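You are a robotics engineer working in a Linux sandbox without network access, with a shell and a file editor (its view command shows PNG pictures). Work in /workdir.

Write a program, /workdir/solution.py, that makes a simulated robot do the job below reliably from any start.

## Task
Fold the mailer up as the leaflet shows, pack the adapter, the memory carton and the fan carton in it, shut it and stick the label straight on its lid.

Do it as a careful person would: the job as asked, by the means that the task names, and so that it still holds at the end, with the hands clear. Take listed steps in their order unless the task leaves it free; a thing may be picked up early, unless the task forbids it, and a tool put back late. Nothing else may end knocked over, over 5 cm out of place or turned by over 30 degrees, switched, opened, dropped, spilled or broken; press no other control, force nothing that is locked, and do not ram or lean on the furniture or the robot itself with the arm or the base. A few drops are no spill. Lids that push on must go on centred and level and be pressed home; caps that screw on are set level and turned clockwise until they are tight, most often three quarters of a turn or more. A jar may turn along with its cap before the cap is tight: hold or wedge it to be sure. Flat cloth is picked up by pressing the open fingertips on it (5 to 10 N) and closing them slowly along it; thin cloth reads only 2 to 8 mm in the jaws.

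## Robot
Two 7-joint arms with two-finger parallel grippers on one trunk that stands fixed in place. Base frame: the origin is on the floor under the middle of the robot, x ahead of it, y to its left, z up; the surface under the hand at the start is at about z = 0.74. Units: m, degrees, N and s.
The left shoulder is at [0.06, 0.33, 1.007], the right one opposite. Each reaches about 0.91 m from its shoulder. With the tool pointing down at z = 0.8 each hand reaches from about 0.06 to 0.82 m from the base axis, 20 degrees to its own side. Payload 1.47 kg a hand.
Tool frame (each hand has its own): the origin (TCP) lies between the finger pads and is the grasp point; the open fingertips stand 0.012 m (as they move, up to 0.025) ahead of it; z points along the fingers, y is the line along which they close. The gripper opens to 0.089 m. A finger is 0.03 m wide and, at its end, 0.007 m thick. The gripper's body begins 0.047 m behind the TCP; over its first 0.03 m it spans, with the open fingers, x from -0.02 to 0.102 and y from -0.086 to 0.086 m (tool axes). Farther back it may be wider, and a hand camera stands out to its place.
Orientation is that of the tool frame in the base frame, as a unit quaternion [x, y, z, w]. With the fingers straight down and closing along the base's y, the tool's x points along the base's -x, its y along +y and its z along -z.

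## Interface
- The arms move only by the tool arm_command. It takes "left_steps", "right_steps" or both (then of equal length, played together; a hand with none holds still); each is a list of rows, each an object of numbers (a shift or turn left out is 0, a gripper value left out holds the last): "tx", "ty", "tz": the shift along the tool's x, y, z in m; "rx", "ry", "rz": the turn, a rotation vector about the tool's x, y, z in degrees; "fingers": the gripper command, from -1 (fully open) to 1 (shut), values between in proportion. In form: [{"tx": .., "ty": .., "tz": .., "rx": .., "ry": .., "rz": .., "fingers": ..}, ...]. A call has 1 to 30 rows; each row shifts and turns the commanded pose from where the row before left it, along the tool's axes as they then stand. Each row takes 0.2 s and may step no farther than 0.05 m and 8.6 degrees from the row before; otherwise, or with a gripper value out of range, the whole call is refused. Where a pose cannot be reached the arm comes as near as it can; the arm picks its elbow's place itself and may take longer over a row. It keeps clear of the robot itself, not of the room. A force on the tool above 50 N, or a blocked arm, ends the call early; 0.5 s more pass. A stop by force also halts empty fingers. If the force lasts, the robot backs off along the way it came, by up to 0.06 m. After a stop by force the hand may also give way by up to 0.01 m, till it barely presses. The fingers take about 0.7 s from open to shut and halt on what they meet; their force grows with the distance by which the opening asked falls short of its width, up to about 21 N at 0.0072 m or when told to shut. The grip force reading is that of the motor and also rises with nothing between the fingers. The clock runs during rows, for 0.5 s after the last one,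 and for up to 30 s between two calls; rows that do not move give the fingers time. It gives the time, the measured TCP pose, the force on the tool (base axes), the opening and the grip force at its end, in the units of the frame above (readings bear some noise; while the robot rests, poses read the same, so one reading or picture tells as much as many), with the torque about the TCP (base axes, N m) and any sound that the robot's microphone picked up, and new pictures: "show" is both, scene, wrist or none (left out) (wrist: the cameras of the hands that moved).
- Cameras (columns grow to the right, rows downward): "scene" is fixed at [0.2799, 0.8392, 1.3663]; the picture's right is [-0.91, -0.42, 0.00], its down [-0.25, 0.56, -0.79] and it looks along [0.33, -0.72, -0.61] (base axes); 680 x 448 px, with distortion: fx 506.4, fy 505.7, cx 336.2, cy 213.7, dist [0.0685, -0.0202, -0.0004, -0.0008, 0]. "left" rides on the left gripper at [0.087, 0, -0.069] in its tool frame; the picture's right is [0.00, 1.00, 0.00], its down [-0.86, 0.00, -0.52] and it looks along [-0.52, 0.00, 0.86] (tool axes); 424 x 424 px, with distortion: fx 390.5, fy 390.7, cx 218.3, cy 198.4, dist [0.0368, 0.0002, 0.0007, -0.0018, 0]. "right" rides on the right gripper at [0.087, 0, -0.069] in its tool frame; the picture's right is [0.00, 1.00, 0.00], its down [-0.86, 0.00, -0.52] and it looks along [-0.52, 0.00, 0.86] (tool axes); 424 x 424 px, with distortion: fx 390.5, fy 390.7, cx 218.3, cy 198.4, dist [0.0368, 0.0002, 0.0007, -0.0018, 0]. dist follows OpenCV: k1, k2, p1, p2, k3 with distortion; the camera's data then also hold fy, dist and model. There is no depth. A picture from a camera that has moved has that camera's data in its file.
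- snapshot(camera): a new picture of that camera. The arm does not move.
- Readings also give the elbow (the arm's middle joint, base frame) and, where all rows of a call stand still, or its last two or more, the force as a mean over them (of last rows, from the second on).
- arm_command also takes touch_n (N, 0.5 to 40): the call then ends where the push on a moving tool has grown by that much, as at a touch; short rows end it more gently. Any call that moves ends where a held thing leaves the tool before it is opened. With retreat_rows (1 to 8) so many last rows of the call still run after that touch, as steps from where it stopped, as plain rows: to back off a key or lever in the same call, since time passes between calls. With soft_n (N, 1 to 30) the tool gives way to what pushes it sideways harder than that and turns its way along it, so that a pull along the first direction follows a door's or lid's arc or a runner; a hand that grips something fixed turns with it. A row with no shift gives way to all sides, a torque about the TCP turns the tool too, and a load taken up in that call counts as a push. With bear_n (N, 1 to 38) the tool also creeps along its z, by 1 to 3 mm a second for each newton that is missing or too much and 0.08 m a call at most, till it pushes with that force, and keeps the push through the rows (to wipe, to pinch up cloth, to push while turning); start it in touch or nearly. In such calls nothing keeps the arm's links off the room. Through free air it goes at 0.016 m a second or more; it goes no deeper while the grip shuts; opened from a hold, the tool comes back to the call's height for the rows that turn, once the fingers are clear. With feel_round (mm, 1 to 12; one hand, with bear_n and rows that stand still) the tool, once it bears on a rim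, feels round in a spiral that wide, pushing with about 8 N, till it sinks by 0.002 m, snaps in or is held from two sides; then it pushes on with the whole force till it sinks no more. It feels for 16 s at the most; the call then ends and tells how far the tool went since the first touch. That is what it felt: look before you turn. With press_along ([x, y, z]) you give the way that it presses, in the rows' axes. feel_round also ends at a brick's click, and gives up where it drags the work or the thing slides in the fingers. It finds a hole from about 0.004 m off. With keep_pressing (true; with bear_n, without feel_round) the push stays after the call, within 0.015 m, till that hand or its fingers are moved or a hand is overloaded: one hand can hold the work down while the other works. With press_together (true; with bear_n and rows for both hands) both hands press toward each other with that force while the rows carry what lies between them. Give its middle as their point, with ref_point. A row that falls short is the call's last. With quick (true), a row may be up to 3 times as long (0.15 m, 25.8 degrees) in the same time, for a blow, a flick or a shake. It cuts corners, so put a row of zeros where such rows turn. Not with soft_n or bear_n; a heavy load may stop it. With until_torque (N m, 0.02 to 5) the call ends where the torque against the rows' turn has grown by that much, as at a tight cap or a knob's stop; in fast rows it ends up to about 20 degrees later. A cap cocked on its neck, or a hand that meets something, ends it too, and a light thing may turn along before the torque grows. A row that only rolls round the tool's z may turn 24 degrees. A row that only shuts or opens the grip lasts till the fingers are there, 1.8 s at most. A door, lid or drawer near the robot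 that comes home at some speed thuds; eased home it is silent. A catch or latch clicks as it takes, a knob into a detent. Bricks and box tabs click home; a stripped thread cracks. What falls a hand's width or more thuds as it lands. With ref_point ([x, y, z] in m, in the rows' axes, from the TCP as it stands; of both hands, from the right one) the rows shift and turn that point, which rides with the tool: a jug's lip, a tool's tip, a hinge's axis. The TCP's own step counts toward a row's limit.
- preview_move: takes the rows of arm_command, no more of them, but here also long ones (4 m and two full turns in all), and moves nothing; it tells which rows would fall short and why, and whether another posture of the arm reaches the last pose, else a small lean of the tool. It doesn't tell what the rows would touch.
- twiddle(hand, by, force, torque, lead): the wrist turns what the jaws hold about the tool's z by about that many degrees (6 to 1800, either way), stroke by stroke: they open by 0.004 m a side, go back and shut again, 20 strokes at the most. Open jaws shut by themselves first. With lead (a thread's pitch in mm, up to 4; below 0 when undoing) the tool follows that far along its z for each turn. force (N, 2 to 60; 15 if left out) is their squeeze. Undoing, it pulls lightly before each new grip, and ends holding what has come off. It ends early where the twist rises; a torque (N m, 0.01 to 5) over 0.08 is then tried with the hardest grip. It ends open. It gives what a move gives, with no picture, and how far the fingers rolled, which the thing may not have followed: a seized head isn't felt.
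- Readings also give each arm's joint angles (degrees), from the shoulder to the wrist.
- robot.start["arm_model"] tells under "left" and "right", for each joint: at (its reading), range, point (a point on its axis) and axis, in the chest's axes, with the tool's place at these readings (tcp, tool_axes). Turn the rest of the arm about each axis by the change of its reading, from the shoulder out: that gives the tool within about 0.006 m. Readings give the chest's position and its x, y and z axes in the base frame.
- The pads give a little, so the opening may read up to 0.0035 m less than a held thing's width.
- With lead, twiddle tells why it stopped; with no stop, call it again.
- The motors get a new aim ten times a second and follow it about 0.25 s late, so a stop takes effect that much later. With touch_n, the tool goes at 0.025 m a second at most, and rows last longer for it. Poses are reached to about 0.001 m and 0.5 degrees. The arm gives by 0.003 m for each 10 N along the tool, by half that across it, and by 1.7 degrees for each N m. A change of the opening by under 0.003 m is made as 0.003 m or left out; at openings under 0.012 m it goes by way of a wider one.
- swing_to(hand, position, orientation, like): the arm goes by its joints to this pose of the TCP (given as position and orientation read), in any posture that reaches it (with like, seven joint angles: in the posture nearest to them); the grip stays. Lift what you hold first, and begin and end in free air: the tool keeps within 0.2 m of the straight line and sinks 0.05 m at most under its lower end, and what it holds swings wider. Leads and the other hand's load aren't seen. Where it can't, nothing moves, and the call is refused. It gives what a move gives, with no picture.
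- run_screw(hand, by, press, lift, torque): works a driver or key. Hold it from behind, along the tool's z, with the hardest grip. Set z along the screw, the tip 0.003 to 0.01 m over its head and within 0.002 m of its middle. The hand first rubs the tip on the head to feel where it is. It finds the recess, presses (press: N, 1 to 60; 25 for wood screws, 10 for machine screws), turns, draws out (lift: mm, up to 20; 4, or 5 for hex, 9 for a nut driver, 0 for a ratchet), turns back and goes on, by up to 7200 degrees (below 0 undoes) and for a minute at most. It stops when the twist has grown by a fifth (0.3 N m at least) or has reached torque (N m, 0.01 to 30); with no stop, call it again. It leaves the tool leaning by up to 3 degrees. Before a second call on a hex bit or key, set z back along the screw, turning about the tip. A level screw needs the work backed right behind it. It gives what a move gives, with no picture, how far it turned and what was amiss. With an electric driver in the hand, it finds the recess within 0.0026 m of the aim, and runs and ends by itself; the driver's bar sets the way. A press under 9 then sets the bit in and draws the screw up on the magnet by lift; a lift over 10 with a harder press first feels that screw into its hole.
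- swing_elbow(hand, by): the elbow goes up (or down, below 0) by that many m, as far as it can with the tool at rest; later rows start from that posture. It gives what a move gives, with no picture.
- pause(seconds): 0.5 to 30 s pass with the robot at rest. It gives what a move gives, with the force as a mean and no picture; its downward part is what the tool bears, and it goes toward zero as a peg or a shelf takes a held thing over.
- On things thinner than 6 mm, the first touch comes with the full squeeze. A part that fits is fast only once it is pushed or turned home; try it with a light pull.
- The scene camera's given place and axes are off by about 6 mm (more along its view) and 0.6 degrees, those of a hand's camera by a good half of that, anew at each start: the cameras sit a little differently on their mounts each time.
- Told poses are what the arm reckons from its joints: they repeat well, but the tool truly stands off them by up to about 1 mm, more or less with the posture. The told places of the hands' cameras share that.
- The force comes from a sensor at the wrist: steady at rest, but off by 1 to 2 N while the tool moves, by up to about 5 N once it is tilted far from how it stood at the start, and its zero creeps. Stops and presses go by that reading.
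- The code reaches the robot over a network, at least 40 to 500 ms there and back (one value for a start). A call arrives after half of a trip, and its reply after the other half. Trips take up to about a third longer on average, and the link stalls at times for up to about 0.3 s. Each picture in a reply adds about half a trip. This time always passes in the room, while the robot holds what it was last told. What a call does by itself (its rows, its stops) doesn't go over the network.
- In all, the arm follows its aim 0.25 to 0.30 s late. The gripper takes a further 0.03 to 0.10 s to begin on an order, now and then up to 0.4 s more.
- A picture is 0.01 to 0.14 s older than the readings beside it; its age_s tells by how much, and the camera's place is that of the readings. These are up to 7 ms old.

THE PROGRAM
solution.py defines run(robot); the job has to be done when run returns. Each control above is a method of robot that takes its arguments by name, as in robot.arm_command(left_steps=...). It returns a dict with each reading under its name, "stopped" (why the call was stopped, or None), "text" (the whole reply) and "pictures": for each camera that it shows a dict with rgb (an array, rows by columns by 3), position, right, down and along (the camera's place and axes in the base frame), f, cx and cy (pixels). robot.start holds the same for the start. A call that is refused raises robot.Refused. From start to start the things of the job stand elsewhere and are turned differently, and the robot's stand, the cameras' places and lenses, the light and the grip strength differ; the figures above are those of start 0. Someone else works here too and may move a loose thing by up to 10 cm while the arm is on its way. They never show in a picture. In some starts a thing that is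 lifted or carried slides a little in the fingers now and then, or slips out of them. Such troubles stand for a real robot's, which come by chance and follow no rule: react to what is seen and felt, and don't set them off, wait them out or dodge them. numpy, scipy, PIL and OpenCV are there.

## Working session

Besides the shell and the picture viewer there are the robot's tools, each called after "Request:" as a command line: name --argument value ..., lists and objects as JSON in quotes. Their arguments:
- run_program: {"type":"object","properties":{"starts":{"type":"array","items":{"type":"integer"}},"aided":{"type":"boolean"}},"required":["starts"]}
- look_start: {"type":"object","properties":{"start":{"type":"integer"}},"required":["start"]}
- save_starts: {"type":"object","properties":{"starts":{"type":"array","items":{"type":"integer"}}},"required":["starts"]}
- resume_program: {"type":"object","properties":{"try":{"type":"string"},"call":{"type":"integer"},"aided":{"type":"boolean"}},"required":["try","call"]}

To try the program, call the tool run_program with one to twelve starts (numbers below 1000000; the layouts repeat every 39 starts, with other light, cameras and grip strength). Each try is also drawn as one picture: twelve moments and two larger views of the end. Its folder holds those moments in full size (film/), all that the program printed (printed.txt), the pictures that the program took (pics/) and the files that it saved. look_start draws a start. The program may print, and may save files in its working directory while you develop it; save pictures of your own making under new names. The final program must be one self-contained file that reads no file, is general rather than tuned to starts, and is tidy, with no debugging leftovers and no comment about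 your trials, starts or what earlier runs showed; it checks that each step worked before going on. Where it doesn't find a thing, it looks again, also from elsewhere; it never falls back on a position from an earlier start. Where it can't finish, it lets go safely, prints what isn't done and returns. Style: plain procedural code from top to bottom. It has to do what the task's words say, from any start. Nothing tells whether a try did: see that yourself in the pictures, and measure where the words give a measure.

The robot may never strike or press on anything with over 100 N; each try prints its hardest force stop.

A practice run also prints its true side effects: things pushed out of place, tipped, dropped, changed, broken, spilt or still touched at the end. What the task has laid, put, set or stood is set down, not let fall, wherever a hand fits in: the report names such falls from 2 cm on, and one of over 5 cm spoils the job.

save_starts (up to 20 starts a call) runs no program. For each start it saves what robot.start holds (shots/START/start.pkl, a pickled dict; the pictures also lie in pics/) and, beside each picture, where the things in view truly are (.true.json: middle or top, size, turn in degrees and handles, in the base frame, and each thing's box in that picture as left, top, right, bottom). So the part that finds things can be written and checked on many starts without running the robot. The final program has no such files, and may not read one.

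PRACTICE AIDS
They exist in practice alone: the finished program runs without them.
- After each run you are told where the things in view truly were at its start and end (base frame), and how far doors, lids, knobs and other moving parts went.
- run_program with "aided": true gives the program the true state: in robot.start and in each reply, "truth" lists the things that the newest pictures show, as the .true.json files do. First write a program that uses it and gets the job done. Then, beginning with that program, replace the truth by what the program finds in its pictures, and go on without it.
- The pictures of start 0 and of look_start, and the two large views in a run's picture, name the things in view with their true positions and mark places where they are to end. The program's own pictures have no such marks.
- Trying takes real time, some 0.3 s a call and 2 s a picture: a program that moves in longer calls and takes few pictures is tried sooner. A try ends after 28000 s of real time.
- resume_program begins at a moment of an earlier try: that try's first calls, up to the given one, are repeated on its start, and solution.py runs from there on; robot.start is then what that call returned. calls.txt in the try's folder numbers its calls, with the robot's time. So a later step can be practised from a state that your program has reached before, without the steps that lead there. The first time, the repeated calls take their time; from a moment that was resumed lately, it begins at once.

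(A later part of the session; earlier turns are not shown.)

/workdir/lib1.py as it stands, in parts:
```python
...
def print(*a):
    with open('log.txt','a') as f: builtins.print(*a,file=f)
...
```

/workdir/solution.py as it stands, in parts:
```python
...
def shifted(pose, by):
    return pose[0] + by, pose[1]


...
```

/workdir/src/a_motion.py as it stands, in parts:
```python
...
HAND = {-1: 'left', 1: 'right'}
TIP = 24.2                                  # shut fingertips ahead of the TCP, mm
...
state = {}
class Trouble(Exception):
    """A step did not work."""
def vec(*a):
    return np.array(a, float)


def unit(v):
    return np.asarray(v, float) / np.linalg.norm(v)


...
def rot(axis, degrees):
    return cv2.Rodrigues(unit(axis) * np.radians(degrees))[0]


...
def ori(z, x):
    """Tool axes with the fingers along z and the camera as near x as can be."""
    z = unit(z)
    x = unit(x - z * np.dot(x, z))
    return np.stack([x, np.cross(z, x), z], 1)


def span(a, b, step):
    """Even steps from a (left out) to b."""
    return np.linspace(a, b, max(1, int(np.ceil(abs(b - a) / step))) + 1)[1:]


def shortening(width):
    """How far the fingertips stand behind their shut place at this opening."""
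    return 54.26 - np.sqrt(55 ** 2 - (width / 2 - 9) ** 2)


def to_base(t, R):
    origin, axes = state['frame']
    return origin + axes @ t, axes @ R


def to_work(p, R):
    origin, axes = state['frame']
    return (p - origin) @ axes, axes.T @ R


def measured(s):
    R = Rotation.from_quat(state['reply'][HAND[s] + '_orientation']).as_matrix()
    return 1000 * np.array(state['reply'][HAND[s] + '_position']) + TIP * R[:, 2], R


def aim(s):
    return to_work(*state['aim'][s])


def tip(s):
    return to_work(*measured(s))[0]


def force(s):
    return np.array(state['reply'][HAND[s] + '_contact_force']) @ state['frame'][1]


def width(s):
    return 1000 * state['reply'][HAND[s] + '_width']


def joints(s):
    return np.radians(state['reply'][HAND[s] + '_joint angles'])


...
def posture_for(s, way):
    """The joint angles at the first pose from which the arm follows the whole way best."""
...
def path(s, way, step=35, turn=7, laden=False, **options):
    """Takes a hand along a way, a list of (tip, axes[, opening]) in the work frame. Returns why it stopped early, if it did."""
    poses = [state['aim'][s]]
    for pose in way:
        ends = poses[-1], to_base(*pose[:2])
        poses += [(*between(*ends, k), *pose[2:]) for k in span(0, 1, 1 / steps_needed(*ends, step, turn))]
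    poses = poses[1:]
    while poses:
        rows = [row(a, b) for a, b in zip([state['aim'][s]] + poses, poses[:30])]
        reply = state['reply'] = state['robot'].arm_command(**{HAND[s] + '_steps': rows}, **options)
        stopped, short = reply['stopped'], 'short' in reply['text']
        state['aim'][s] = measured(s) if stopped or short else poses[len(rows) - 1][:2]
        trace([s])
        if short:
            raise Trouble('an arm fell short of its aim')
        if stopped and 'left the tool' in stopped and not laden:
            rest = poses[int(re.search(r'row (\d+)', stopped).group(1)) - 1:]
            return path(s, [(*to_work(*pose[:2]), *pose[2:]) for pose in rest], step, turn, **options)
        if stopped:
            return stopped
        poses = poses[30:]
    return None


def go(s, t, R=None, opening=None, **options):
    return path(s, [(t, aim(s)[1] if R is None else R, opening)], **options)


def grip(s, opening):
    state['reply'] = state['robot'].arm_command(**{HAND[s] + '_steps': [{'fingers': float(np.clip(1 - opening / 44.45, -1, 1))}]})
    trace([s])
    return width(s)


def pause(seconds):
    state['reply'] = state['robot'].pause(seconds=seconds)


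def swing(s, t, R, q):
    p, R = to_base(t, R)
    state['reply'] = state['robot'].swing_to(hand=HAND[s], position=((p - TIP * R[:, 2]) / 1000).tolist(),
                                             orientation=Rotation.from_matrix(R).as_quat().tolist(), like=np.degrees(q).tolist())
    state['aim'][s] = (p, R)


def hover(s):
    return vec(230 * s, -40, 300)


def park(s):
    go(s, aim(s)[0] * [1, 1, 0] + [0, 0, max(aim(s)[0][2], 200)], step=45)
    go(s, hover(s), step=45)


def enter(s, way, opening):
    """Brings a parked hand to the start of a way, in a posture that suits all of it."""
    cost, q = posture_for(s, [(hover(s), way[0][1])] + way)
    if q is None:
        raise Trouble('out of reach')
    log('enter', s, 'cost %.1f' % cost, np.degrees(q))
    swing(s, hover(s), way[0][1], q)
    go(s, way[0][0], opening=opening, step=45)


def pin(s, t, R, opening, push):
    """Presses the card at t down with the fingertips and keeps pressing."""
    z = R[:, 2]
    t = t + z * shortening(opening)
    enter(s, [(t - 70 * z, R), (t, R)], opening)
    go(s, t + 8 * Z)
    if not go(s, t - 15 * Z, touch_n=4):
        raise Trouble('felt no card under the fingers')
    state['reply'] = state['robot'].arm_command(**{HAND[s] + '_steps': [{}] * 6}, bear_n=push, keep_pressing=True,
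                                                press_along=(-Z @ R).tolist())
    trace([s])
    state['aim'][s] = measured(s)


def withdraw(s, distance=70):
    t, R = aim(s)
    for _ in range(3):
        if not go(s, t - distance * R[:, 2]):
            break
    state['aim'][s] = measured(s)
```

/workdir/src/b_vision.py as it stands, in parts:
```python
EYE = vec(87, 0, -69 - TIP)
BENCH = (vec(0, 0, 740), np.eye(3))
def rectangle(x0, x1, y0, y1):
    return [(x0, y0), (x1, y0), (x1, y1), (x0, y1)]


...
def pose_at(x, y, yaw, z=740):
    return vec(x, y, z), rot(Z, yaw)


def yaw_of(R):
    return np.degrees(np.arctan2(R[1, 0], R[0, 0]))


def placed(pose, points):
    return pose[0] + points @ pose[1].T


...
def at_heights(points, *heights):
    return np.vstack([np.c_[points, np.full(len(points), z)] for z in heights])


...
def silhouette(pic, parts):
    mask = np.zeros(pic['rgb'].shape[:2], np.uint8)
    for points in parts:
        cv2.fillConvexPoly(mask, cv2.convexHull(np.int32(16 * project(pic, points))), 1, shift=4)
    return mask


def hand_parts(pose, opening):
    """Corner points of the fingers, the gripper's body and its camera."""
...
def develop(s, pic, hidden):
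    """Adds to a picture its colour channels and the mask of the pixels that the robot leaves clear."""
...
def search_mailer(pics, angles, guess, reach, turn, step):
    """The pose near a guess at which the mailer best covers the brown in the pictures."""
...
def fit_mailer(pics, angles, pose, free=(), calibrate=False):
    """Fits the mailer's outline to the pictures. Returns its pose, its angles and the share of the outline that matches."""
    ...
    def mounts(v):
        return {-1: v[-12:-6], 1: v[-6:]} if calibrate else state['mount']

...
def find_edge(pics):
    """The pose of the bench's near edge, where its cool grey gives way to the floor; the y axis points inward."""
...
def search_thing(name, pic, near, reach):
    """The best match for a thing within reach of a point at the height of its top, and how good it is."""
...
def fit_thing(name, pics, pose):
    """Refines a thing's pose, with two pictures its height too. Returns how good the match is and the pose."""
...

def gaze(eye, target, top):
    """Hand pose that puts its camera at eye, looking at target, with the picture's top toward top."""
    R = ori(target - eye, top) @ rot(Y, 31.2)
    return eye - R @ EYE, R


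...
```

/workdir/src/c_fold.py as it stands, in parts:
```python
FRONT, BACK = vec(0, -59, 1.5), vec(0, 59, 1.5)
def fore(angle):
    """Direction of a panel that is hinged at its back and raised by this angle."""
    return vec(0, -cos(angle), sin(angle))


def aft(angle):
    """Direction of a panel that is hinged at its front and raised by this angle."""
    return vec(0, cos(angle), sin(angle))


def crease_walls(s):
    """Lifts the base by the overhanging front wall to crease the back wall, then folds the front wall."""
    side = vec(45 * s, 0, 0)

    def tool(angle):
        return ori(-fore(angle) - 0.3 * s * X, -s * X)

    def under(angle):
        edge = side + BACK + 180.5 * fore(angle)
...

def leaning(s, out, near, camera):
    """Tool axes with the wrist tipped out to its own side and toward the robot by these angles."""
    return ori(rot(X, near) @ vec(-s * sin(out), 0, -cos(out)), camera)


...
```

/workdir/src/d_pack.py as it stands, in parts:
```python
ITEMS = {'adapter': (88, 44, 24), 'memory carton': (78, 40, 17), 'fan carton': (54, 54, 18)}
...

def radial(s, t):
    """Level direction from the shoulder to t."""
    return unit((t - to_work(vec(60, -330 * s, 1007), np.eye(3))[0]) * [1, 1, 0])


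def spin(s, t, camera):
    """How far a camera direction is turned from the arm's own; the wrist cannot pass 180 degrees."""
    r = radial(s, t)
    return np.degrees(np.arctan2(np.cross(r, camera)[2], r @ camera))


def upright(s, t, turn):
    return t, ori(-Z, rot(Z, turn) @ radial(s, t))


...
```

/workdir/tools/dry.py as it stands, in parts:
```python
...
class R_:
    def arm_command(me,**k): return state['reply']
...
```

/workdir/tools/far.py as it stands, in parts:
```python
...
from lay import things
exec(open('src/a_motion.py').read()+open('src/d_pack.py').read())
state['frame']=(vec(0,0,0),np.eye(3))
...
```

```bash
cd /workdir && python3 - <<'E'
import re
a=open('src/a_motion.py').read()
i=a.index('def swing(s, t, R, q):')
a=a[:i]+'''def hover(s):
    return vec(230 * s, -40, HIGH_UP)


def above(t):
    return vec(t[0], t[1], max(t[2], HIGH_UP))


def park(s):
    go(s, aim(s)[0] * [1, 1, 0] + max(aim(s)[0][2], 200) * Z, step=45)
    go(s, hover(s), opening=OPEN, step=45)


def easiest(choices, way_of):
    """The choice, a hand and further arguments of way_of, whose way that arm follows best."""
    return min(choices, key=lambda choice: posture_for(choice[0], sum(way_of(*choice), []))[0])


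def enter(s, way, opening, via=None):
    """Brings a raised hand to the start of a way, in a posture that suits all of it."""
    via = (hover(s) if via is None else via, way[0][1])
    cost, q = posture_for(s, [via] + way)
    if q is None:
        raise Trouble('a place is out of reach')
    if cost > 6: log('enter', s, 'cost %.1f' % cost, np.degrees(q).round())  #D
    p, R = to_base(*via)
    state['reply'] = state['robot'].swing_to(hand=HAND[s], position=((p - TIP * R[:, 2]) / 1000).tolist(),
                                             orientation=Rotation.from_matrix(R).as_quat().tolist(), like=np.degrees(q).tolist())
    state['aim'][s] = measured(s) if state['reply']['stopped'] else (p, R)
    trace([s])  #D
    go(s, *way[0][:2], opening, step=45)


def pin(s, t, R, opening, push):
    """Presses the card at t down with the fingertips and keeps pressing."""
    z = R[:, 2]
    t = t + z * shortening(opening)
    enter(s, [(t - 70 * z, R), (t, R)], opening)
    go(s, t + 8 * Z)
    if not go(s, t - 15 * Z, touch_n=4):
        raise Trouble('felt no card under the fingers')
    state['reply'] = state['robot'].arm_command(**{HAND[s] + '_steps': [{}] * 6}, bear_n=push, keep_pressing=True,
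                                                press_along=(-Z @ R).tolist())
    state['aim'][s] = measured(s)


def withdraw(s, distance=70):
    t, R = aim(s)
    for _ in range(3):
        if not go(s, t - distance * R[:, 2]):
            break
    state['aim'][s] = measured(s)
'''
a=a.replace("LINKS =","OPEN, HIGH_UP = 89, 300\nLINKS =")
a=a.replace("        trace([s])\n","        trace([s])  #D\n").replace("    trace([s])\n","    trace([s])  #D\n")
open('src/a_motion.py','w').write(a)
b=open('src/b_vision.py').read()
b=b[:b.index('def gaze(')].rstrip()+'\n'
open('src/b_vision.py','w').write(b)
E
cat > src/b_zlook.py <<'E'


def gaze(eye, target, top):
    """Hand pose that puts its camera at eye, looking at target, with the picture's top toward top."""
    R = ori(target - eye, top) @ rot(Y, 31.2)
    return eye - R @ EYE, R


def radial(s, t):
    """Level direction from the shoulder to t."""
    return unit((t - to_work(vec(60, -330 * s, 1007), np.eye(3))[0]) * [1, 1, 0])


def picture(s):
    pic = state['robot'].snapshot(camera=HAND[s])['pictures'][HAND[s]]
    return develop(s, pic, hand_parts(measured(s), width(s))[2:] + hand_parts(measured(-s), width(-s)))


def look(s, eyes, target, turns=(0, -70, 70)):
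    """Takes a picture of the target from each of these places."""
    def way_of(s, turn):
        return [[gaze(eye, target, rot(Z, turn) @ radial(s, eyes[0])) for eye in eyes]]

    way, pics = way_of(*easiest([(s, turn) for turn in turns], way_of))[0], []
    enter(s, way, OPEN, above(way[0][0]))
    for pose in way:
        go(s, *pose)
        pics.append(picture(s))
    if aim(s)[0][2] < HIGH_UP:
        go(s, above(aim(s)[0]), step=45)
    return pics


def survey():
    """Finds the flat blank and the bench's edge, and learns how the hand cameras sit on their mounts."""
    def look_aside(s):
        return look(s, [vec(520, -470 * s, 520)], vec(620, -410 * s, 0), [0])

    state.update(frame=BENCH, mount={s: np.zeros(6) for s in HAND}, angles={})
    pics = look_aside(-1) + look_aside(1)
    for s in HAND:
        pics += look(s, [vec(500, -150 * s, 520)], vec(560, -110 * s, 0), [0])
    state['grey'] = {s: np.percentile(np.concatenate([pic['warm'][pic['clear'] > 0] for pic in pics if pic['hand'] == s]), 20)
                     for s in HAND}
    pose = search_mailer(pics, {}, pose_at(520, 0, -90), (220, 440), 64, 20)
    middle = to_work(*pose)[0]
    for s in HAND:
        look_aside(-s)
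        for turn in (-75, 75):
            pics += look(s, [middle - 60 * radial(s, middle) + 380 * Z], middle - 10 * X, [turn])
    pose, _, share = fit_mailer(pics, {}, pose, calibrate=True)
    state['edge'], score = find_edge(pics)
    report(pics, pose, {}, share, 'edge %.0f %.0f %.1f' % (state['edge'][0][:2] @ state['edge'][1][:2, 1], yaw_of(state['edge'][1]) + 90, score))  #D
    if share < 0.7 or score < 2:
        raise Trouble('the flat mailer was not found')
    state['frame'] = pose
    park(1)


def locate(*free):
    """Finds the mailer anew from both sides, with the angles of these creases."""
    pose, angles = state['frame'], state['angles']
    for eye in (vec(290, -10, 430), vec(210, -90, 520)):
        pics = [look(s, [eye * [s, 1, 1]], vec(0, 25, 55), [0])[0] for s in HAND]
        found = fit_mailer(pics, angles, pose, free)
        if found[2] < 0.7:
            found = max(found, fit_mailer(pics, angles, search_mailer(pics, angles, pose, (130, 130), 48, 10), free), key=lambda fit: fit[2])
        report(pics, *found, free)  #D
        if found[2] > 0.55:
            state['frame'], state['angles'] = found[:2]
            return
    raise Trouble('the mailer was not found')


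def find_thing(name):
    """Looks for a thing where it was last seen, then round about, and measures its pose from close by."""
    s, top = (1, 75) if name == 'label' else (-1, 6 + ITEMS[name][2])
    last = state['things'].pop(name, None)
    middle = state['frame'][0] + top * Z
    spots = [middle + [x, -s * y, 0] for x, y in ((110, 310), (260, 290), (-30, 340), (130, 470), (60, 170))]
    for spot in ([last[0]] if last else []) + spots:
        def eye(share, x, z):
            return to_work(spot + share * (vec(500, -300 * s, spot[2]) - spot) + [x * np.sign(560 - spot[0]), 0, z], np.eye(3))[0]

        pic, = look(s, [eye(0.4, 0, 450)], eye(0, 0, 0))
        others = [placed(pose, at_heights(rectangle(-40, 40, -24, 24), 0)) for pose in state['things'].values()]
        pic['clear'] *= 1 - silhouette(pic, others)
        score, pose = search_thing(name, pic, spot, 240)
        if score > 0.55:
            spot = pose[0]
            pics = look(s, [eye(0.25, 130, 250), eye(0.25, 0, 260)], eye(0, 0, 0))
            score, pose = fit_thing(name, pics, search_thing(name, pics[1], spot, 20)[1])
        report_thing(name, score, pose, pic)  #D
        if score > 0.8:
            state['things'][name] = pose
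            return pose
    raise Trouble(f'the {name} was not found')
E
python3 - <<'E'
c=open('/workdir/src/c_fold.py').read()
i=c.index('def crease_walls');j=c.index('def leaning')
c=c[:i]+'''def choose_station(depths, ahead):
    """A pose for the mailer, about so far ahead and at one of these depths from the edge, with room round it for the hands."""
    def mirrored(half):
        return np.float32(half + [(-x, y) for x, y in half[::-1]])

    low = mirrored([(150, -125), (240, -65), (240, 65), (150, 125), (140, 220), (85, 300)])
    high = mirrored([(320, -130), (320, 40), (290, 115), (230, 150), (200, 240), (120, 300)])
    discs = [(state['things'][name][0], 70, low) for name in ITEMS] + [(placed(state['things']['label'], 25 * Y), 85, high)]

    def cost(pose):
        overlaps = [radius + cv2.pointPolygonTest(room, ((centre - pose[0]) @ pose[1])[:2].tolist(), True) for centre, radius, room in discs]
        return (sum(max(0, overlap / 12) ** 2 for overlap in overlaps)
                + ((pose[0][0] - ahead) / 50) ** 2 + (pose[0][1] / 200) ** 2 + ((yaw_of(pose[1]) + 90) / 9) ** 2)

    return min(((placed(state['edge'], vec(x, depth + abs(turn) * (depth > 85), 0)), state['edge'][1] @ rot(Z, turn))
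                for x in range(-400, 400, 10) for depth in depths for turn in range(-21, 22, 3)), key=cost)


def drag_blank(goal):
    """Slides the flat blank under two fingertips to the bench's edge."""
    for _ in range(4):
        t, R = to_work(*goal)
        if np.linalg.norm(t) < 10 and abs(yaw_of(R)) < 3:
            return
        s = 1 if state['frame'][0][1] < 0 else -1
        pin(s, vec(0, 20, 3), ori(-Z, Y), 86, 10)
        held = aim(s)
        go(s, placed((t, R), held[0]), R @ held[1], step=10, turn=2.5, bear_n=10)
        state['aim'][s], state['frame'] = measured(s), goal
        withdraw(s)
        park(s)
        locate()
    raise Trouble('the blank does not slide to the edge')


def crease_way(s):
    side = vec(45 * s, 0, 0)

    def tool(angle):
        return ori(-fore(angle) - 0.3 * s * X, -s * X)

    def under(angle):
        edge = side + BACK + 180.5 * fore(angle)
        return edge - fore(55) * (12 + angle / 3 + shortening(50)) + 25 * fore(145), tool(55)

    def pinched(base, wall):
        return side + BACK + 118 * fore(base) + 30 * fore(wall), tool(wall)

    lift = [shifted(under(-0.5), by) for by in ([0, -20, 120], [0, -20, 0], 0)] + [under(a) for a in span(0, 46, 3)] + [pinched(55, 55)]
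    over = [pinched(a, a) for a in span(55, 95, 5)]
    down = [pinched(a, max(a, 70)) for a in span(95, 0, 5)]
    return lift, over, down + [pinched(0, a) for a in np.r_[span(70, 130, 5), span(130, 69, 7)]]


def crease_walls():
    """Lifts the base by the overhanging front wall to crease the back wall, then folds the front wall."""
    s, = easiest([(-1,), (1,)], crease_way)
    lift, over, fold = crease_way(s)
    pin(-s, vec(-20 * s, 90, 8), ori(vec(0.75 * s, -0.27, -1), Y), 0, 25)
    enter(s, lift + over + fold, 50)
    path(s, lift, step=20)
    grip(s, 0)
    log('crease', s, 'w%.1f' % width(s))  #D
    path(s, over)
    withdraw(-s)
    park(-s)
    path(s, fold)
    grip(s, 40)
    withdraw(s)
    park(s)
    state['angles'].update(front=66, back=36)
    locate('front', 'back')


def overbend_way(s, rest):
    def lifting(angle):
        return 60 * s * X + BACK + np.interp(angle, [60, 130], [208, 195]) * aft(angle), leaning(s, 50, 35, aft(35))

    def behind(x, y, z):
        return vec(x * s, y, z), leaning(s, 55, -15, Y)

    sweep = [shifted(lifting(rest - 20), by) for by in ([90 * s, 0, 130], [50 * s, 0, 20], 0)] + [lifting(a) for a in span(rest - 20, 133, 3)]
    back = [lifting(a) for a in span(133, 52, 5)] + [behind(130, 185, 150), behind(60, 150, 54), behind(60, 85, 54)]
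    return sweep, back, [pressing_back(s, a) for a in span(95, 160, 5)]


def pressing_back(s, angle):
    R = leaning(s, np.interp(angle, [95, 140], [50, 12]), -np.interp(angle, [95, 150], [15, 22]), Y)
    return np.interp(angle, [95, 140], [58, 30]) * s * X + BACK + 54 * aft(angle) + 1.5 * aft(angle - 90) + 16 * R[:, 0], R


def overbend_back(top):
    """Sweeps the lid forward from behind, then presses the back wall well over, so that it stays upright."""
    s, rest = easiest([(s, state['angles']['back']) for s in HAND], overbend_way)
    sweep, back, press = overbend_way(s, rest)
    pin(-s, vec(-185 * s, 0, 3), leaning(-s, 22, 0, -s * X), 80, 25)
    enter(s, sweep + back + press, 0)
    path(s, sweep)
    pause(1)
    truth('swept', 0)  #D
    path(s, back[:-1])
    truth('behind', 1)  #D
    path(s, back[-1:] + press, step=15)
    for deep in (top - 10, top - 4, top):
        path(s, [pressing_back(s, a) for a in (135, 150, deep)], step=6)
        pause(2)
    truth('top', 0)  #D
    path(s, press[::-2] + back[:-3:-1])
    go(s, vec(210 * s, 130, 160))
    park(s)
    withdraw(-s)
    park(-s)
    state['angles'].update({'front': 60, 'back': 88, ('back ear', -1): -34, ('back ear', 1): -34})
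    locate('front', 'back', ('back ear', -1), ('back ear', 1))


'''+c[j:]
open('/workdir/src/c_fold.py','w').write(c)
d=open('/workdir/src/d_pack.py').read()
i=d.index('def radial');j=d.index('def spin')
open('/workdir/src/d_pack.py','w').write(d[:i]+d[j:])
E
cat > src/dbg.py <<'E'


import pickle, time
np.set_printoptions(precision=1, suppress=True, linewidth=200)
DBG={'n':0,'v':0,'T':{},'k':0,'F':9}
def log(*a):
    with open('log.txt','a') as f: print(*a,file=f)
def trace(ways):
    r=state['reply']
    for s in ways:
        e=tip(s)-aim(s)[0];f=force(s)
        if DBG['v'] or abs(f).max()>DBG['F'] or abs(e).max()>7 or r.get('heard'):
            log(' c%d'%state['robot'].n,HAND[s][0],tip(s).round(),*(('e',e.round()) if abs(e).max()>1.5 else ()),'F',f.round(),'w%.1f'%width(s),r.get('heard') or '')
    if r['stopped'] and 'changed by as much' not in r['stopped']: log('   STOP c%d'%state['robot'].n,r['stopped'][:75])
    if 'short' in r['text']: log('   SHORT',[l for l in r['text'].split('\n') if 'short' in l],[np.degrees(joints(s)).round() for s in ways])
def short(n):
    if isinstance(n,tuple): n=HAND[n[1]]+' '+{'outer':'outer wall','top':'wall top','inner':'inner wall','wing':'lid wing'}.get(n[0],n[0])
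    n={'front':'front wall','back':'back wall','flap':'tuck flap'}.get(n,n)
    return ''.join(w[0] for w in n.split()).upper()
def true_angles(T): return {short(n[7:]):t['now'] for n,t in T.items() if 'now' in t}
def truth(tag='',save=True,cams=('scene','left','right')):
    if not DBG['aided']: return {}
    DBG['T']={};ims=[]
    for cam in cams:
        r=state['robot'].snapshot(camera=cam)
        ims.append(cv2.resize(r['pictures'][cam]['rgb'][...,::-1],(644 if cam=='scene' else 424,424)))
    if save:
        DBG['n']+=1;cv2.imwrite(f"s{DBG['n']:02d}_{tag}.png",np.hstack(ims))
    T=DBG['T'];m=T.get('mailer')
    log('  #',DBG['n'],tag,' '.join('%s=%.0f'%kv for kv in sorted(true_angles(T).items()) if abs(kv[1]-DBG.get('A',{}).get(kv[0],0))>=1.5),*((to_work(1000*np.array(m['centre']),np.eye(3))[0].round(),'%.0f'%(m['yaw']-yaw_of(state['frame'][1])),m['tilt']) if m else ()))
    return T
def slim(p): return {k:(cv2.imencode('.png',v)[1] if k=='rgb' else np.packbits(v>0) if k=='clear' else v) for k,v in p.items() if k not in('light','warm','red')}
def keep(kind,pics,**more):
    DBG['k']+=1;pickle.dump(dict(pics=[slim(p) for p in pics],T=DBG['T'],state={k:v for k,v in state.items() if k not in('robot','reply')},**more),open('%s%02d.pkl'%(kind,DBG['k']),'wb'))
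def report(pics,pose,angles,share,free):
    keep('m',pics,free=free);T=DBG['T'];m=T.get('mailer');A=true_angles(T);mine={short(k):v for k,v in angles.items()};F=[short(k) for k in free] if not isinstance(free,str) else []
    o=['%s=%.0f/%s'%(k,mine.get(k,0),'%.0f'%A[k] if k in A else '') for k in sorted({*A,*F}) if k in F or abs(A[k]-mine.get(k,0))>5];DBG['A']=A
    log('c%d box'%state['robot'].n,pose[0][:2].round(),'%.1f sh%.2f'%(yaw_of(pose[1]),share),*(('err',((pose[0]-1000*np.array(m['centre']))@pose[1])[:2],'%.1f'%(yaw_of(pose[1])-m['yaw'])) if m else ()),*o,free if isinstance(free,str) else '')
def report_thing(name,score,pose,pic):
    m=DBG['T'].get(name);e=pose[0]-1000*np.r_[m['centre'][:2],m['foot_top_z'][1]] if m else np.zeros(3);a=(yaw_of(pose[1])-m['yaw']+45)%90-45 if m else 0
    if score<0.9 or abs(e).max()>2.5 or abs(a)>1.5 or DBG['v']: keep('t',[pic],name=name);log('c%d'%state['robot'].n,name,'%.2f'%score,pose[0].round(),'err',e,'%.1f'%a)
class Count:
    def __init__(me,r): me.r=r;me.n=0;me.start=r.start;me.Refused=r.Refused
    def __getattr__(me,k):
        def f(**kw):
            me.n+=1;out=getattr(me.r,k)(**kw)
            if k=='snapshot': DBG['T']={**DBG['T'],**{t['name']:t for t in out.get('truth',[])}}
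            elif k=='arm_command' and len(kw.get('left_steps',kw.get('right_steps')))>12: DBG['T']={}
            return out
        return f
def mark(name):
    log('==',name,'c%d'%state['robot'].n,'t%.0f'%state['reply']['clock'],'r%.0f'%(time.time()-DBG['t0']))
    pickle.dump({k:v for k,v in state.items() if k not in('robot','reply')},open('state%d.pkl'%state['robot'].n,'wb'))
def init(robot):
    state.update(robot=Count(robot),reply=robot.start,frame=BENCH,things={});DBG['t0']=time.time()
    state['aim']={s:measured(s) for s in HAND};DBG['aided']='truth' in robot.start
    if RESUME: state['robot'].n=RESUME[0];state.update(pickle.loads(RESUME[1]))
E
cat > mk <<'E'
#!/bin/bash
# usage: ./mk run_file [try call]
cd /workdir; cat src/a_motion.py src/dbg.py $(ls src/[b-y]_*.py) $1 > solution.py
python3 - "$2" "$3" >> solution.py <<'P'
import sys,glob
t,n=sys.argv[1:]
print('RESUME =',(int(n),open(glob.glob(f'runs/{t}*/state{n}.pkl')[0],'rb').read()) if t else None)
P
python3 -c "import ast;ast.parse(open('solution.py').read())"
E
cat > lg <<'E'
#!/bin/bash
# usage: ./lg [lines] [pattern of run dirs; default: last run number]
n=$(ls /workdir/runs | tail -1 | cut -c1-3)
for d in /workdir/runs/${2:-$n}*; do echo "--- $(basename $d)"; cat $d/log.txt | grep -E "${3:-.}" | tr -s ' ' | sed 's/\. / /g;s/\.\]/]/g;s/\[ /[/g;s/ \]/]/g;s/-0\b\([^.]\)/0\1/g' | cut -c1-240 | tail -${1:-60}; done
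E
cat > r1.py <<'E'
import traceback
def run(robot):
    init(robot)
    try:
        survey();mark('survey')
        for n in [*ITEMS,'label']: find_thing(n)
        mark('things')
        goal=choose_station(range(45,81,7),430);log('goal',goal[0].round(),yaw_of(goal[1]).round())
        drag_blank(goal);mark('drag')
        crease_walls();mark('crease')
        overbend_back(176);mark('over')
    except Exception as e: log('TROUBLE',traceback.format_exc()[-400:])
E
ls src; ./mk r1.py
```

```text
a_motion.py
b_vision.py
b_zlook.py
c_fold.py
d_pack.py
dbg.py
e_lid.py
f_label.py
```

Request:
run_program --starts '[7]' --aided true

```text
start 7: the program ran to its end; ended at 323 s after 203 calls; force stops 1, the hardest at 131 N; side effects: post box right roll is still touched; post box right inner is still touched; picture: runs/071_start7/film.png
truly, at the start (base frame, m): mailer middle [0.584, 0.012, 0.741], turned -89.0 degrees; adapter middle [0.697, 0.35, 0.758], turned 105.0 degrees; mailer inside top [0.588, 0.013, 0.743], turned -89.0 degrees; memory carton middle [0.77, 0.37, 0.754], turned 105.0 degrees; fan carton middle [0.848, 0.391, 0.755], turned 105.0 degrees; label middle [0.737, -0.265, 0.815], turned -72.0 degrees; mailer right front ear middle [0.496, -0.105, 0.741], turned to -0.0 degrees (shut 90.0, open 0.0); mailer right wall top middle [0.585, -0.147, 0.741], turned to 0.0 degrees (shut 90.0, open 0.0); mailer right outer wall middle [0.585, -0.113, 0.741], turned to -0.0 degrees (shut 90.0, open 0.0); mailer right inner wall middle [0.586, -0.182, 0.741], turned to 0.0 degrees (shut 90.0, open 0.0); mailer front wall middle [0.493, 0.011, 0.741], turned to -0.0 degrees (shut 90.0, open 0.0); mailer left inner wall middle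 [0.581, 0.207, 0.741], turned to 0.0 degrees (shut 90.0, open 0.0); mailer left front ear middle [0.493, 0.128, 0.741], turned to -0.0 degrees (shut 90.0, open 0.0); mailer left wall top middle [0.582, 0.172, 0.741], turned to 0.0 degrees (shut 90.0, open 0.0); mailer left outer wall middle [0.582, 0.137, 0.741], turned to -0.0 degrees (shut 90.0, open 0.0); mailer right back ear middle [0.674, -0.103, 0.741], turned to 0.0 degrees (shut 90.0, open 0.0)
truly, at the end (base frame, m): mailer middle [0.314, 0.087, 0.74], turned -150.0 degrees; adapter middle [0.697, 0.35, 0.758], turned 105.0 degrees; mailer inside top [0.316, 0.083, 0.742], turned -150.0 degrees; memory carton middle [0.77, 0.37, 0.754], turned 105.0 degrees; fan carton middle [0.848, 0.391, 0.755], turned 105.0 degrees; label middle [0.737, -0.265, 0.815], turned -72.0 degrees; mailer tuck flap middle [0.425, -0.111, 0.859], turned to 0.0 degrees (shut 90.0, open 0.0); mailer lid middle [0.391, -0.05, 0.81], turned to -1.3 degrees (shut 90.0, open 0.0); mailer right lid wing middle [0.3, -0.102, 0.809], turned to -0.2 degrees (shut 90.0, open 0.0); mailer left lid wing middle [0.483, 0.002, 0.811], turned to 0.1 degrees (shut 90.0, open 0.0); mailer left front ear middle [0.379, 0.207, 0.77], turned to 0.1 degrees (shut 90.0, open 0.0); mailer front wall middle [0.277, 0.15, 0.769], turned to 62.4 degrees (shut 90.0, open 0.0); mailer left wall top middle [0.453, 0.166, 0.743], turned to -0.7 degrees (shut 90.0, open 0.0); mailer left outer wall middle [0.422, 0.149, 0.742], turned to 0.7 degrees (shut 90.0, open 0.0); mailer left inner wall middle [0.483, 0.183, 0.743], turned to -0.1 degrees (shut 90.0, open 0.0); mailer left back ear middle [0.456, 0.072, 0.758], turned to 0.1 degrees (shut 90.0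, open 0.0)
truly, parts that move: mailer right front ear turns from 90 (shut) to 0 (open) degrees: -0 at the start, -1.7 to -0 on the way, -0.8 at the end; mailer right wall top turns from 90 (shut) to 0 (open) degrees: 0 at the start, 0 to 0 on the way, -0 at the end; mailer right outer wall turns from 90 (shut) to 0 (open) degrees: -0 at the start, -0.6 to 0.5 on the way, 0 at the end; mailer right inner wall turns from 90 (shut) to 0 (open) degrees: 0 at the start, 0 to 0 on the way, -0 at the end; mailer front wall turns from 90 (shut) to 0 (open) degrees: -0 at the start, -0 to 125.1 on the way, 62.4 at the end; mailer left inner wall turns from 90 (shut) to 0 (open) degrees: 0 at the start, -0.1 to 0 on the way, -0.1 at the end; mailer left front ear turns from 90 (shut) to 0 (open) degrees: -0 at the start, -0 to 0.1 on the way, 0.1 at the end; mailer left wall top turns from 90 (shut) to 0 (open) degrees: 0 at the start, -0.7 to 0 on the way, -0.7 at the end
```

```bash
cd /workdir && ./lg
```

```text
--- 071_start7
c44 box [583 13] -89.4 sh0.96 err [-1.2 -1.2] -0.4 edge 470 0 7.6
== survey c46 t70 r82
c57 adapter 0.88 [696 351 771] err [-0.9 1.4 0.6] 0.1
== things c90 t129 r153
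goal [515 30 740] -90.0
 c96 l [-15 -43 -10] e [1 4 -1] F [1 3 10] w87.1 
 STOP c97 stopped in row 2 (left hand): the held thing left the tool; the commanded p
c108 box [526 24] -90.8 sh0.98 err [0.5 -0.9] 0.2 
 STOP c115 stopped in row 2 (left hand): the held thing left the tool; the commanded p
c126 box [518 28] -90.5 sh0.98 err [-0.6 -0.6] -0.5 
== drag c126 t182 r229
enter -1 cost 6.3 [-22 -40 21 147 47 45 -124]
crease -1 w2.9
 c136 l [-45 69 153] e [0 -3 4] F [0 -8 9] w2.9 
 c137 r [62 104 42] e [1 -3 -18] F [0 0 1] w0.0 
 c140 l [-45 -42 29] e [0 0 3] F [1 1 10] w3.1 
c153 box [519 29] -90.4 sh0.96 err [0.4 -1] -0.4 BW=40/ FW=64/ 
== crease c153 t236 r368
 # 0 swept BW=37 [-57 -205 1] -60 0
 # 1 behind BW=37 FW=62 [-57 -205 1] -60 0
 # 1 top BW=37 FW=62 [-57 -205 1] -60 0
c195 box [407 -76] -95.1 sh0.20 err [153.7 107.3] 54.9 BW=95/37 FW=63/62 LBE=-37/0 RBE=-44/ 
c203 box [414 36] -98.6 sh0.16 err [35.1 106.4] 51.4 BW=92/37 FW=21/62 LBE=-38/0 RBE=-16/ 
TROUBLE "solution.py", line 1075, in run
 overbend_back(176);mark('over')
 ~~~~~~~~~~~~~^^^^^
 File "solution.py", line 777, in overbend_back
 locate('front', 'back', ('back ear', -1), ('back ear', 1))
 ~~~~~~^^^^^^^^^^^^^^^^^^^^^^^^^^^^^^^^^^^^^^^^^^^^^^^^^^^^
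 File "solution.py", line 623, in locate
 raise Trouble('the mailer was not found')
<run_path>.Trouble: the mailer was not found
```

```bash
cd /workdir && ls runs/071*/ | tr '\n' ' '; sed -n '153,175p' runs/071*/calls.txt | cut -c1-200; grep -n -i "stop" runs/071*/calls.txt | cut -c1-250
```

```text
calls.txt film film.png log.txt m01.pkl m03.pkl m04.pkl m05.pkl m06.pkl m07.pkl pics printed.txt s01_behind.png solution.py state126.pkl state153.pkl state46.pkl state90.pkl t02.pkl 153 236.7 s snapshot
154 240.2 s swing_to
155 242.1 s arm_command
156 243.2 s arm_command
157 244.3 s arm_command
158 245.6 s arm_command
159 247.3 s swing_to
160 250.3 s arm_command
161 257.8 s arm_command
162 261.5 s arm_command
163 263.1 s pause
164 263.3 s snapshot
165 263.6 s snapshot
166 263.8 s snapshot
167 270.0 s arm_command
168 270.1 s snapshot
169 270.4 s snapshot
170 270.6 s snapshot
171 275.2 s arm_command
172 278.1 s arm_command
173 280.7 s pause
174 283.8 s arm_command
175 286.5 s pause
```

View /workdir/runs/071_start7/film.png

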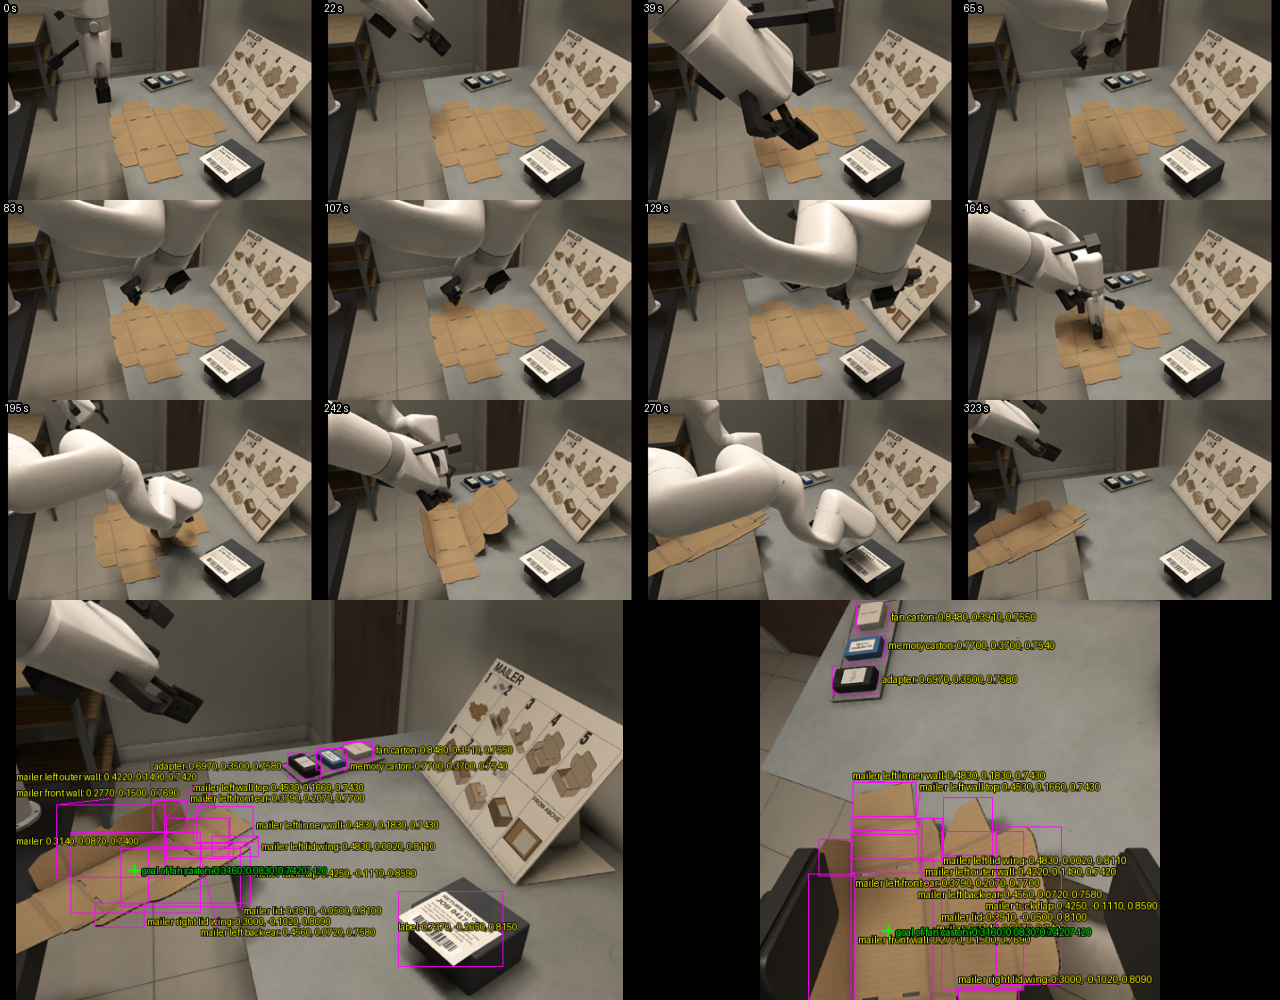

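```bash
cd /workdir && cat runs/071*/printed.txt | head; sed -n '90,98p;109,116p;127,146p' runs/071*/calls.txt | tr '\n' ';'; python3 - <<'E'
s=open('/workdir/src/dbg.py').read()
s=s.replace("""    if r['stopped'] and 'changed by as much' not in r['stopped']: log('   STOP c%d'%state['robot'].n,r['stopped'][:75])\n""","")
s=s.replace("""            if k=='snapshot': DBG""","""            st=out.get('stopped')
            if st and (DBG['v'] or 'changed by as much' not in st and ('left the tool' not in st or DBG.get('laden'))): log('   STOP c%d'%me.n,st[:230])
            if k=='snapshot': DBG""")
open('/workdir/src/dbg.py','w').write(s)
E
cat > r2.py <<'E'
import traceback
def run(robot):
    init(robot);DBG['v']=1
    try:
        goal=choose_station(range(45,81,7),430)
        drag_blank(goal);mark('drag')
        crease_walls();mark('crease')
        s, rest = easiest([(s, state['angles']['back']) for s in HAND], overbend_way)
        sweep, back, press = overbend_way(s, rest)
        pin(-s, vec(-185 * s, 0, 3), leaning(-s, 22, 0, -s * X), 80, 25);trace([-s]);mark('pinned')
        enter(s, sweep + back + press, 0)
        path(s,sweep[:3]);truth('a');path(s,sweep[3:9]);trace([-s]);truth('b');path(s,sweep[9:17]);trace([-s]);truth('c')
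    except Exception as e: log('TROUBLE',traceback.format_exc()[-400:])
E
./mk r2.py 071 90
```

```text
90 129.0 s arm_command;91 131.9 s swing_to;92 134.3 s arm_command;93 135.4 s arm_command;94 136.8 s arm_command;95 138.7 s arm_command;96 141.4 s arm_command;97 142.5 s arm_command;98 143.4 s arm_command;109 158.9 s swing_to;110 162.0 s arm_command;111 163.9 s arm_command;112 165.3 s arm_command;113 167.2 s arm_command;114 168.3 s arm_command;115 169.5 s arm_command;116 170.4 s arm_command;127 184.8 s swing_to;128 187.1 s arm_command;129 188.3 s arm_command;130 189.7 s arm_command;131 191.6 s arm_command;132 194.6 s swing_to;133 196.8 s arm_command;134 202.5 s arm_command;135 203.8 s arm_command;136 206.1 s arm_command;137 207.3 s arm_command;138 208.8 s arm_command;139 211.5 s arm_command;140 218.2 s arm_command;141 220.8 s arm_command;142 223.0 s arm_command;143 224.1 s arm_command;144 225.3 s arm_command;145 227.0 s arm_command;146 230.0 s swing_to;
```

Request:
resume_program --try "071_start7" --call 90 --aided true

```text
start 7: the program ran to its end; ended at 261 s after 82 calls; force stops 0; side effects: post box right inner is still touched; post box flap is still touched; picture: runs/072_start7/film.png
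truly, at the start (base frame, m): mailer middle [0.584, 0.012, 0.741], turned -89.0 degrees; adapter middle [0.697, 0.35, 0.758], turned 105.0 degrees; mailer inside top [0.588, 0.013, 0.743], turned -89.0 degrees; memory carton middle [0.77, 0.37, 0.754], turned 105.0 degrees; fan carton middle [0.848, 0.391, 0.755], turned 105.0 degrees; label middle [0.737, -0.265, 0.815], turned -72.0 degrees; mailer right front ear middle [0.496, -0.105, 0.741], turned to -0.0 degrees (shut 90.0, open 0.0); mailer right wall top middle [0.585, -0.147, 0.741], turned to 0.0 degrees (shut 90.0, open 0.0); mailer right outer wall middle [0.585, -0.113, 0.741], turned to -0.0 degrees (shut 90.0, open 0.0); mailer right inner wall middle [0.586, -0.182, 0.741], turned to 0.0 degrees (shut 90.0, open 0.0); mailer front wall middle [0.493, 0.011, 0.741], turned to -0.0 degrees (shut 90.0, open 0.0); mailer left inner wall middle [0.581, 0.207, 0.741], turned to 0.0 degrees (shut 90.0, open 0.0); mailer left front ear middle [0.493, 0.128, 0.741], turned to -0.0 degrees (shut 90.0, open 0.0); mailer left wall top middle [0.582, 0.172, 0.741], turned to 0.0 degrees (shut 90.0, open 0.0); mailer left outer wall middle [0.582, 0.137, 0.741], turned to -0.0 degrees (shut 90.0, open 0.0); mailer right back ear middle [0.674, -0.103, 0.741], turned to 0.0 degrees (shut 90.0, open 0.0)
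truly, at the end (base frame, m): mailer middle [0.521, 0.028, 0.744], turned -90.0 degrees; adapter middle [0.697, 0.35, 0.758], turned 105.0 degrees; mailer inside top [0.525, 0.028, 0.746], turned -90.0 degrees; fan carton middle [0.848, 0.391, 0.755], turned 105.0 degrees; label middle [0.737, -0.265, 0.815], turned -72.0 degrees; mailer right inner wall middle [0.52, -0.166, 0.741], turned to 0.2 degrees (shut 90.0, open 0.0); mailer right wall top middle [0.52, -0.131, 0.741], turned to -0.2 degrees (shut 90.0, open 0.0); mailer right outer wall middle [0.52, -0.096, 0.742], turned to 1.7 degrees (shut 90.0, open 0.0); mailer tuck flap middle [0.653, 0.023, 0.936], turned to -0.0 degrees (shut 90.0, open 0.0); mailer left lid wing middle [0.624, 0.13, 0.86], turned to 0.2 degrees (shut 90.0, open 0.0); mailer right back ear middle [0.591, -0.089, 0.769], turned to 0.3 degrees (shut 90.0, open 0.0); mailer right front ear middle [0.448, -0.088, 0.768], turned to -0.5 degrees (shut 90.0, open 0.0); mailer lid middle [0.624, 0.025, 0.856], turned to 2.7 degrees (shut 90.0, open 0.0); mailer right lid wing middle [0.624, -0.08, 0.854], turned to 0.1 degrees (shut 90.0, open 0.0); mailer left back ear middle [0.592, 0.144, 0.775], turned to 0.2 degrees (shut 90.0, open 0.0); mailer back wall middle [0.592, 0.027, 0.773], turned to 67.1 degrees (shut 90.0, open 0.0)
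truly, parts that move: mailer right front ear turns from 90 (shut) to 0 (open) degrees: -0 at the start, -1.9 to -0 on the way, -0.5 at the end; mailer right wall top turns from 90 (shut) to 0 (open) degrees: 0 at the start, -0.2 to 0 on the way, -0.2 at the end; mailer right outer wall turns from 90 (shut) to 0 (open) degrees: -0 at the start, -0.9 to 1.7 on the way, 1.7 at the end; mailer right inner wall turns from 90 (shut) to 0 (open) degrees: 0 at the start, 0 to 0.3 on the way, 0.2 at the end; mailer front wall turns from 90 (shut) to 0 (open) degrees: -0 at the start, -0 to 125.2 on the way, 64.2 at the end; mailer left inner wall turns from 90 (shut) to 0 (open) degrees: 0 at the start, 0 to 0 on the way, -0 at the end; mailer left front ear turns from 90 (shut) to 0 (open) degrees: -0 at the start, -0 to -0 on the way, 0 at the end; mailer left wall top turns from 90 (shut) to 0 (open) degrees: 0 at the start, 0 to 0 on the way, 0 at the end
```

```bash
cd /workdir && ./lg 80
```

```text
--- 072_start7
 STOP c94 stopped in row 1 (left hand): the force on the tool changed by as much as was asked; the commanded pose now lies on the row's line, as far along as the tool got
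 c94 l [0 20 -8] F [1 0 1] w85.9 
 c96 l [-16 -43 -10] e [0 4 -1] F [1 3 7] w88.1 
 STOP c97 stopped in row 2 (left hand): the held thing left the tool; the commanded pose is now the measured one
 c97 l [-1 19 51] F [0 0 0] w84.7 
 c98 l [1 23 60] F [0 0 0] w85.2 
 c99 l [1 24 200] F [0 0 0] w84.7 
 c100 l [-228 -40 300] e [2 0 0] F [1 0 0] w88.8 
 c101 l [-213 -26 329] F [0 -1 0] w88.8 
 c102 l [-213 -27 329] F [0 -1 1] w88.8 
 c103 l [-213 -27 329] F [0 -1 0] w88.8 
 c105 r [215 -27 328] F [0 0 0] w88.8 
 c106 r [215 -27 328] F [0 0 0] w88.8 
 c107 r [215 -27 328] F [0 0 0] w88.8 
c108 box [524 25] -90.8 sh0.98 err [0.3 -1.3] 0.2 
 c109 l [-229 -40 300] F [1 0 0] w88.8 
 c110 l [-1 20 62] F [1 0 0] w85.9 
 c111 l [0 20 0] F [1 0 0] w85.9 
 STOP c112 stopped in row 1 (left hand): the force on the tool changed by as much as was asked; the commanded pose now lies on the row's line, as far along as the tool got
 c112 l [0 20 -8] F [0 1 2] w85.9 
 c114 l [-3 15 -9] e [1 3 0] F [1 2 8] w87.1 
 STOP c115 stopped in row 2 (left hand): the held thing left the tool; the commanded pose is now the measured one
 c115 l [0 20 48] F [0 0 0] w85.9 
 c116 l [2 23 61] F [0 0 0] w85.9 
 c117 l [1 22 200] F [0 0 0] w85.9 
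 c118 l [-230 -41 301] F [1 0 0] w88.8 
 c119 l [-213 -27 330] F [0 -1 0] w88.8 
 c120 l [-213 -27 330] F [0 -1 0] w88.8 
 c121 l [-213 -27 330] F [0 -1 0] w88.8 
 c123 r [215 -26 328] F [0 0 0] w88.8 
 c124 r [215 -26 328] F [0 0 0] w88.8 
 c125 r [215 -26 328] F [0 0 0] w88.8 
c126 box [519 27] -90.4 sh0.99 err [-0.3 -1.1] -0.4 
== drag c126 t180 r75
 c127 r [230 -40 300] F [0 0 1] w88.8 
 c128 r [60 104 62] F [0 0 0] w0.0 
 c129 r [19 90 15] F [0 0 0] w0.0 
 STOP c130 stopped in row 1 (right hand): the force on the tool changed by as much as was asked; the commanded pose now lies on the row's line, as far along as the tool got
 c130 r [20 90 8] F [0 0 2] w0.0 
enter -1 cost 6.4 [-22 -40 21 147 47 45 -124]
 c132 l [-230 -40 300] F [0 -1 0] w88.8 
 c133 l [-45 -114 123] F [0 0 0] w49.9 
 c134 l [-45 -26 123] F [0 -3 0] w50.4 
 c135 l [-44 -27 123] F [0 -1 0] w2.9 
crease -1 w2.9
 c136 l [-46 69 153] e [-1 -3 4] F [0 -8 10] w2.9 
 c137 r [61 104 42] e [1 -3 -18] F [0 0 1] w0.0 
 c138 r [61 105 201] F [0 0 1] w0.0 
 c139 r [230 -39 300] F [0 0 0] w88.8 
 c140 l [-45 -42 29] e [0 0 3] F [0 1 9] w3.1 
 c141 l [-45 -69 32] e [0 1 3] F [0 1 7] w2.9 
 c142 l [-45 -69 32] e [0 0 3] F [0 0 0] w40.1 
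 c143 l [-66 -95 91] F [0 -1 0] w40.1 
 c144 l [-66 -95 201] F [0 0 0] w40.1 
 c145 l [-229 -40 299] F [0 -1 0] w88.8 
 c146 l [-213 -26 331] F [0 -1 0] w88.8 
 c147 l [-213 -26 330] F [0 -1 0] w88.8 
 c148 l [-213 -26 330] F [0 -1 0] w88.8 
 c150 r [214 -26 327] F [0 0 1] w88.8 
 c151 r [215 -27 328] F [0 0 0] w88.8 
 c152 r [215 -27 328] F [0 0 0] w88.8 
c153 box [520 28] -90.1 sh0.96 err [0.5 -0.3] -0.1 BW=40/ FW=65/ 
== crease c153 t235 r211
 c154 r [230 -40 300] F [0 0 1] w88.8 
 c155 r [208 0 60] F [0 0 0] w79.7 
 c156 r [182 0 3] F [0 0 0] w79.7 
 STOP c157 stopped in row 1 (right hand): the force on the tool changed by as much as was asked; the commanded pose now lies on the row's line, as far along as the tool got
 c157 r [182 1 1] F [1 -1 2] w79.7 
 c158 r [181 2 -1] F [1 -7 25] w83.3 
== pinned c158 t246 r225
 c159 l [-230 -41 300] F [0 0 1] w88.8 
 c160 l [-149 256 201] F [0 -1 1] w0.0 
 c161 l [-60 255 72] F [-2 1 2] w0.0 
 # 1 a BW=39 [-1 1 2] 0 0
 c165 l [-60 224 128] F [0 0 1] w0.0 
 c165 r [181 2 -1] F [1 -6 25] w83.3 
 # 2 b BW=47 [-1 1 2] 0 0
 c169 l [-60 159 184] F [0 0 1] w0.0 
 c169 r [181 2 -1] F [1 -6 25] w83.3 
 # 3 c BW=67 L=3 ROW=2 [0 1 4] 0 2
```

```bash
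cd /workdir && cat > r2.py <<'E'
import traceback
def run(robot):
    init(robot);DBG['v']=1
    try:
        s=1;log(robot.start['stopped']);trace([-1,1]);truth('pinned')
        sweep, back, press = overbend_way(s, state['angles']['back'])
        enter(s, sweep + back + press, 0)
        for i in range(0,len(sweep),7): path(s,sweep[i:i+7]);trace([-s]);truth('b',i==21)
    except Exception as e: log('TROUBLE',traceback.format_exc()[-400:])
E
./mk r2.py 071 153
```

```text
(no output)
```

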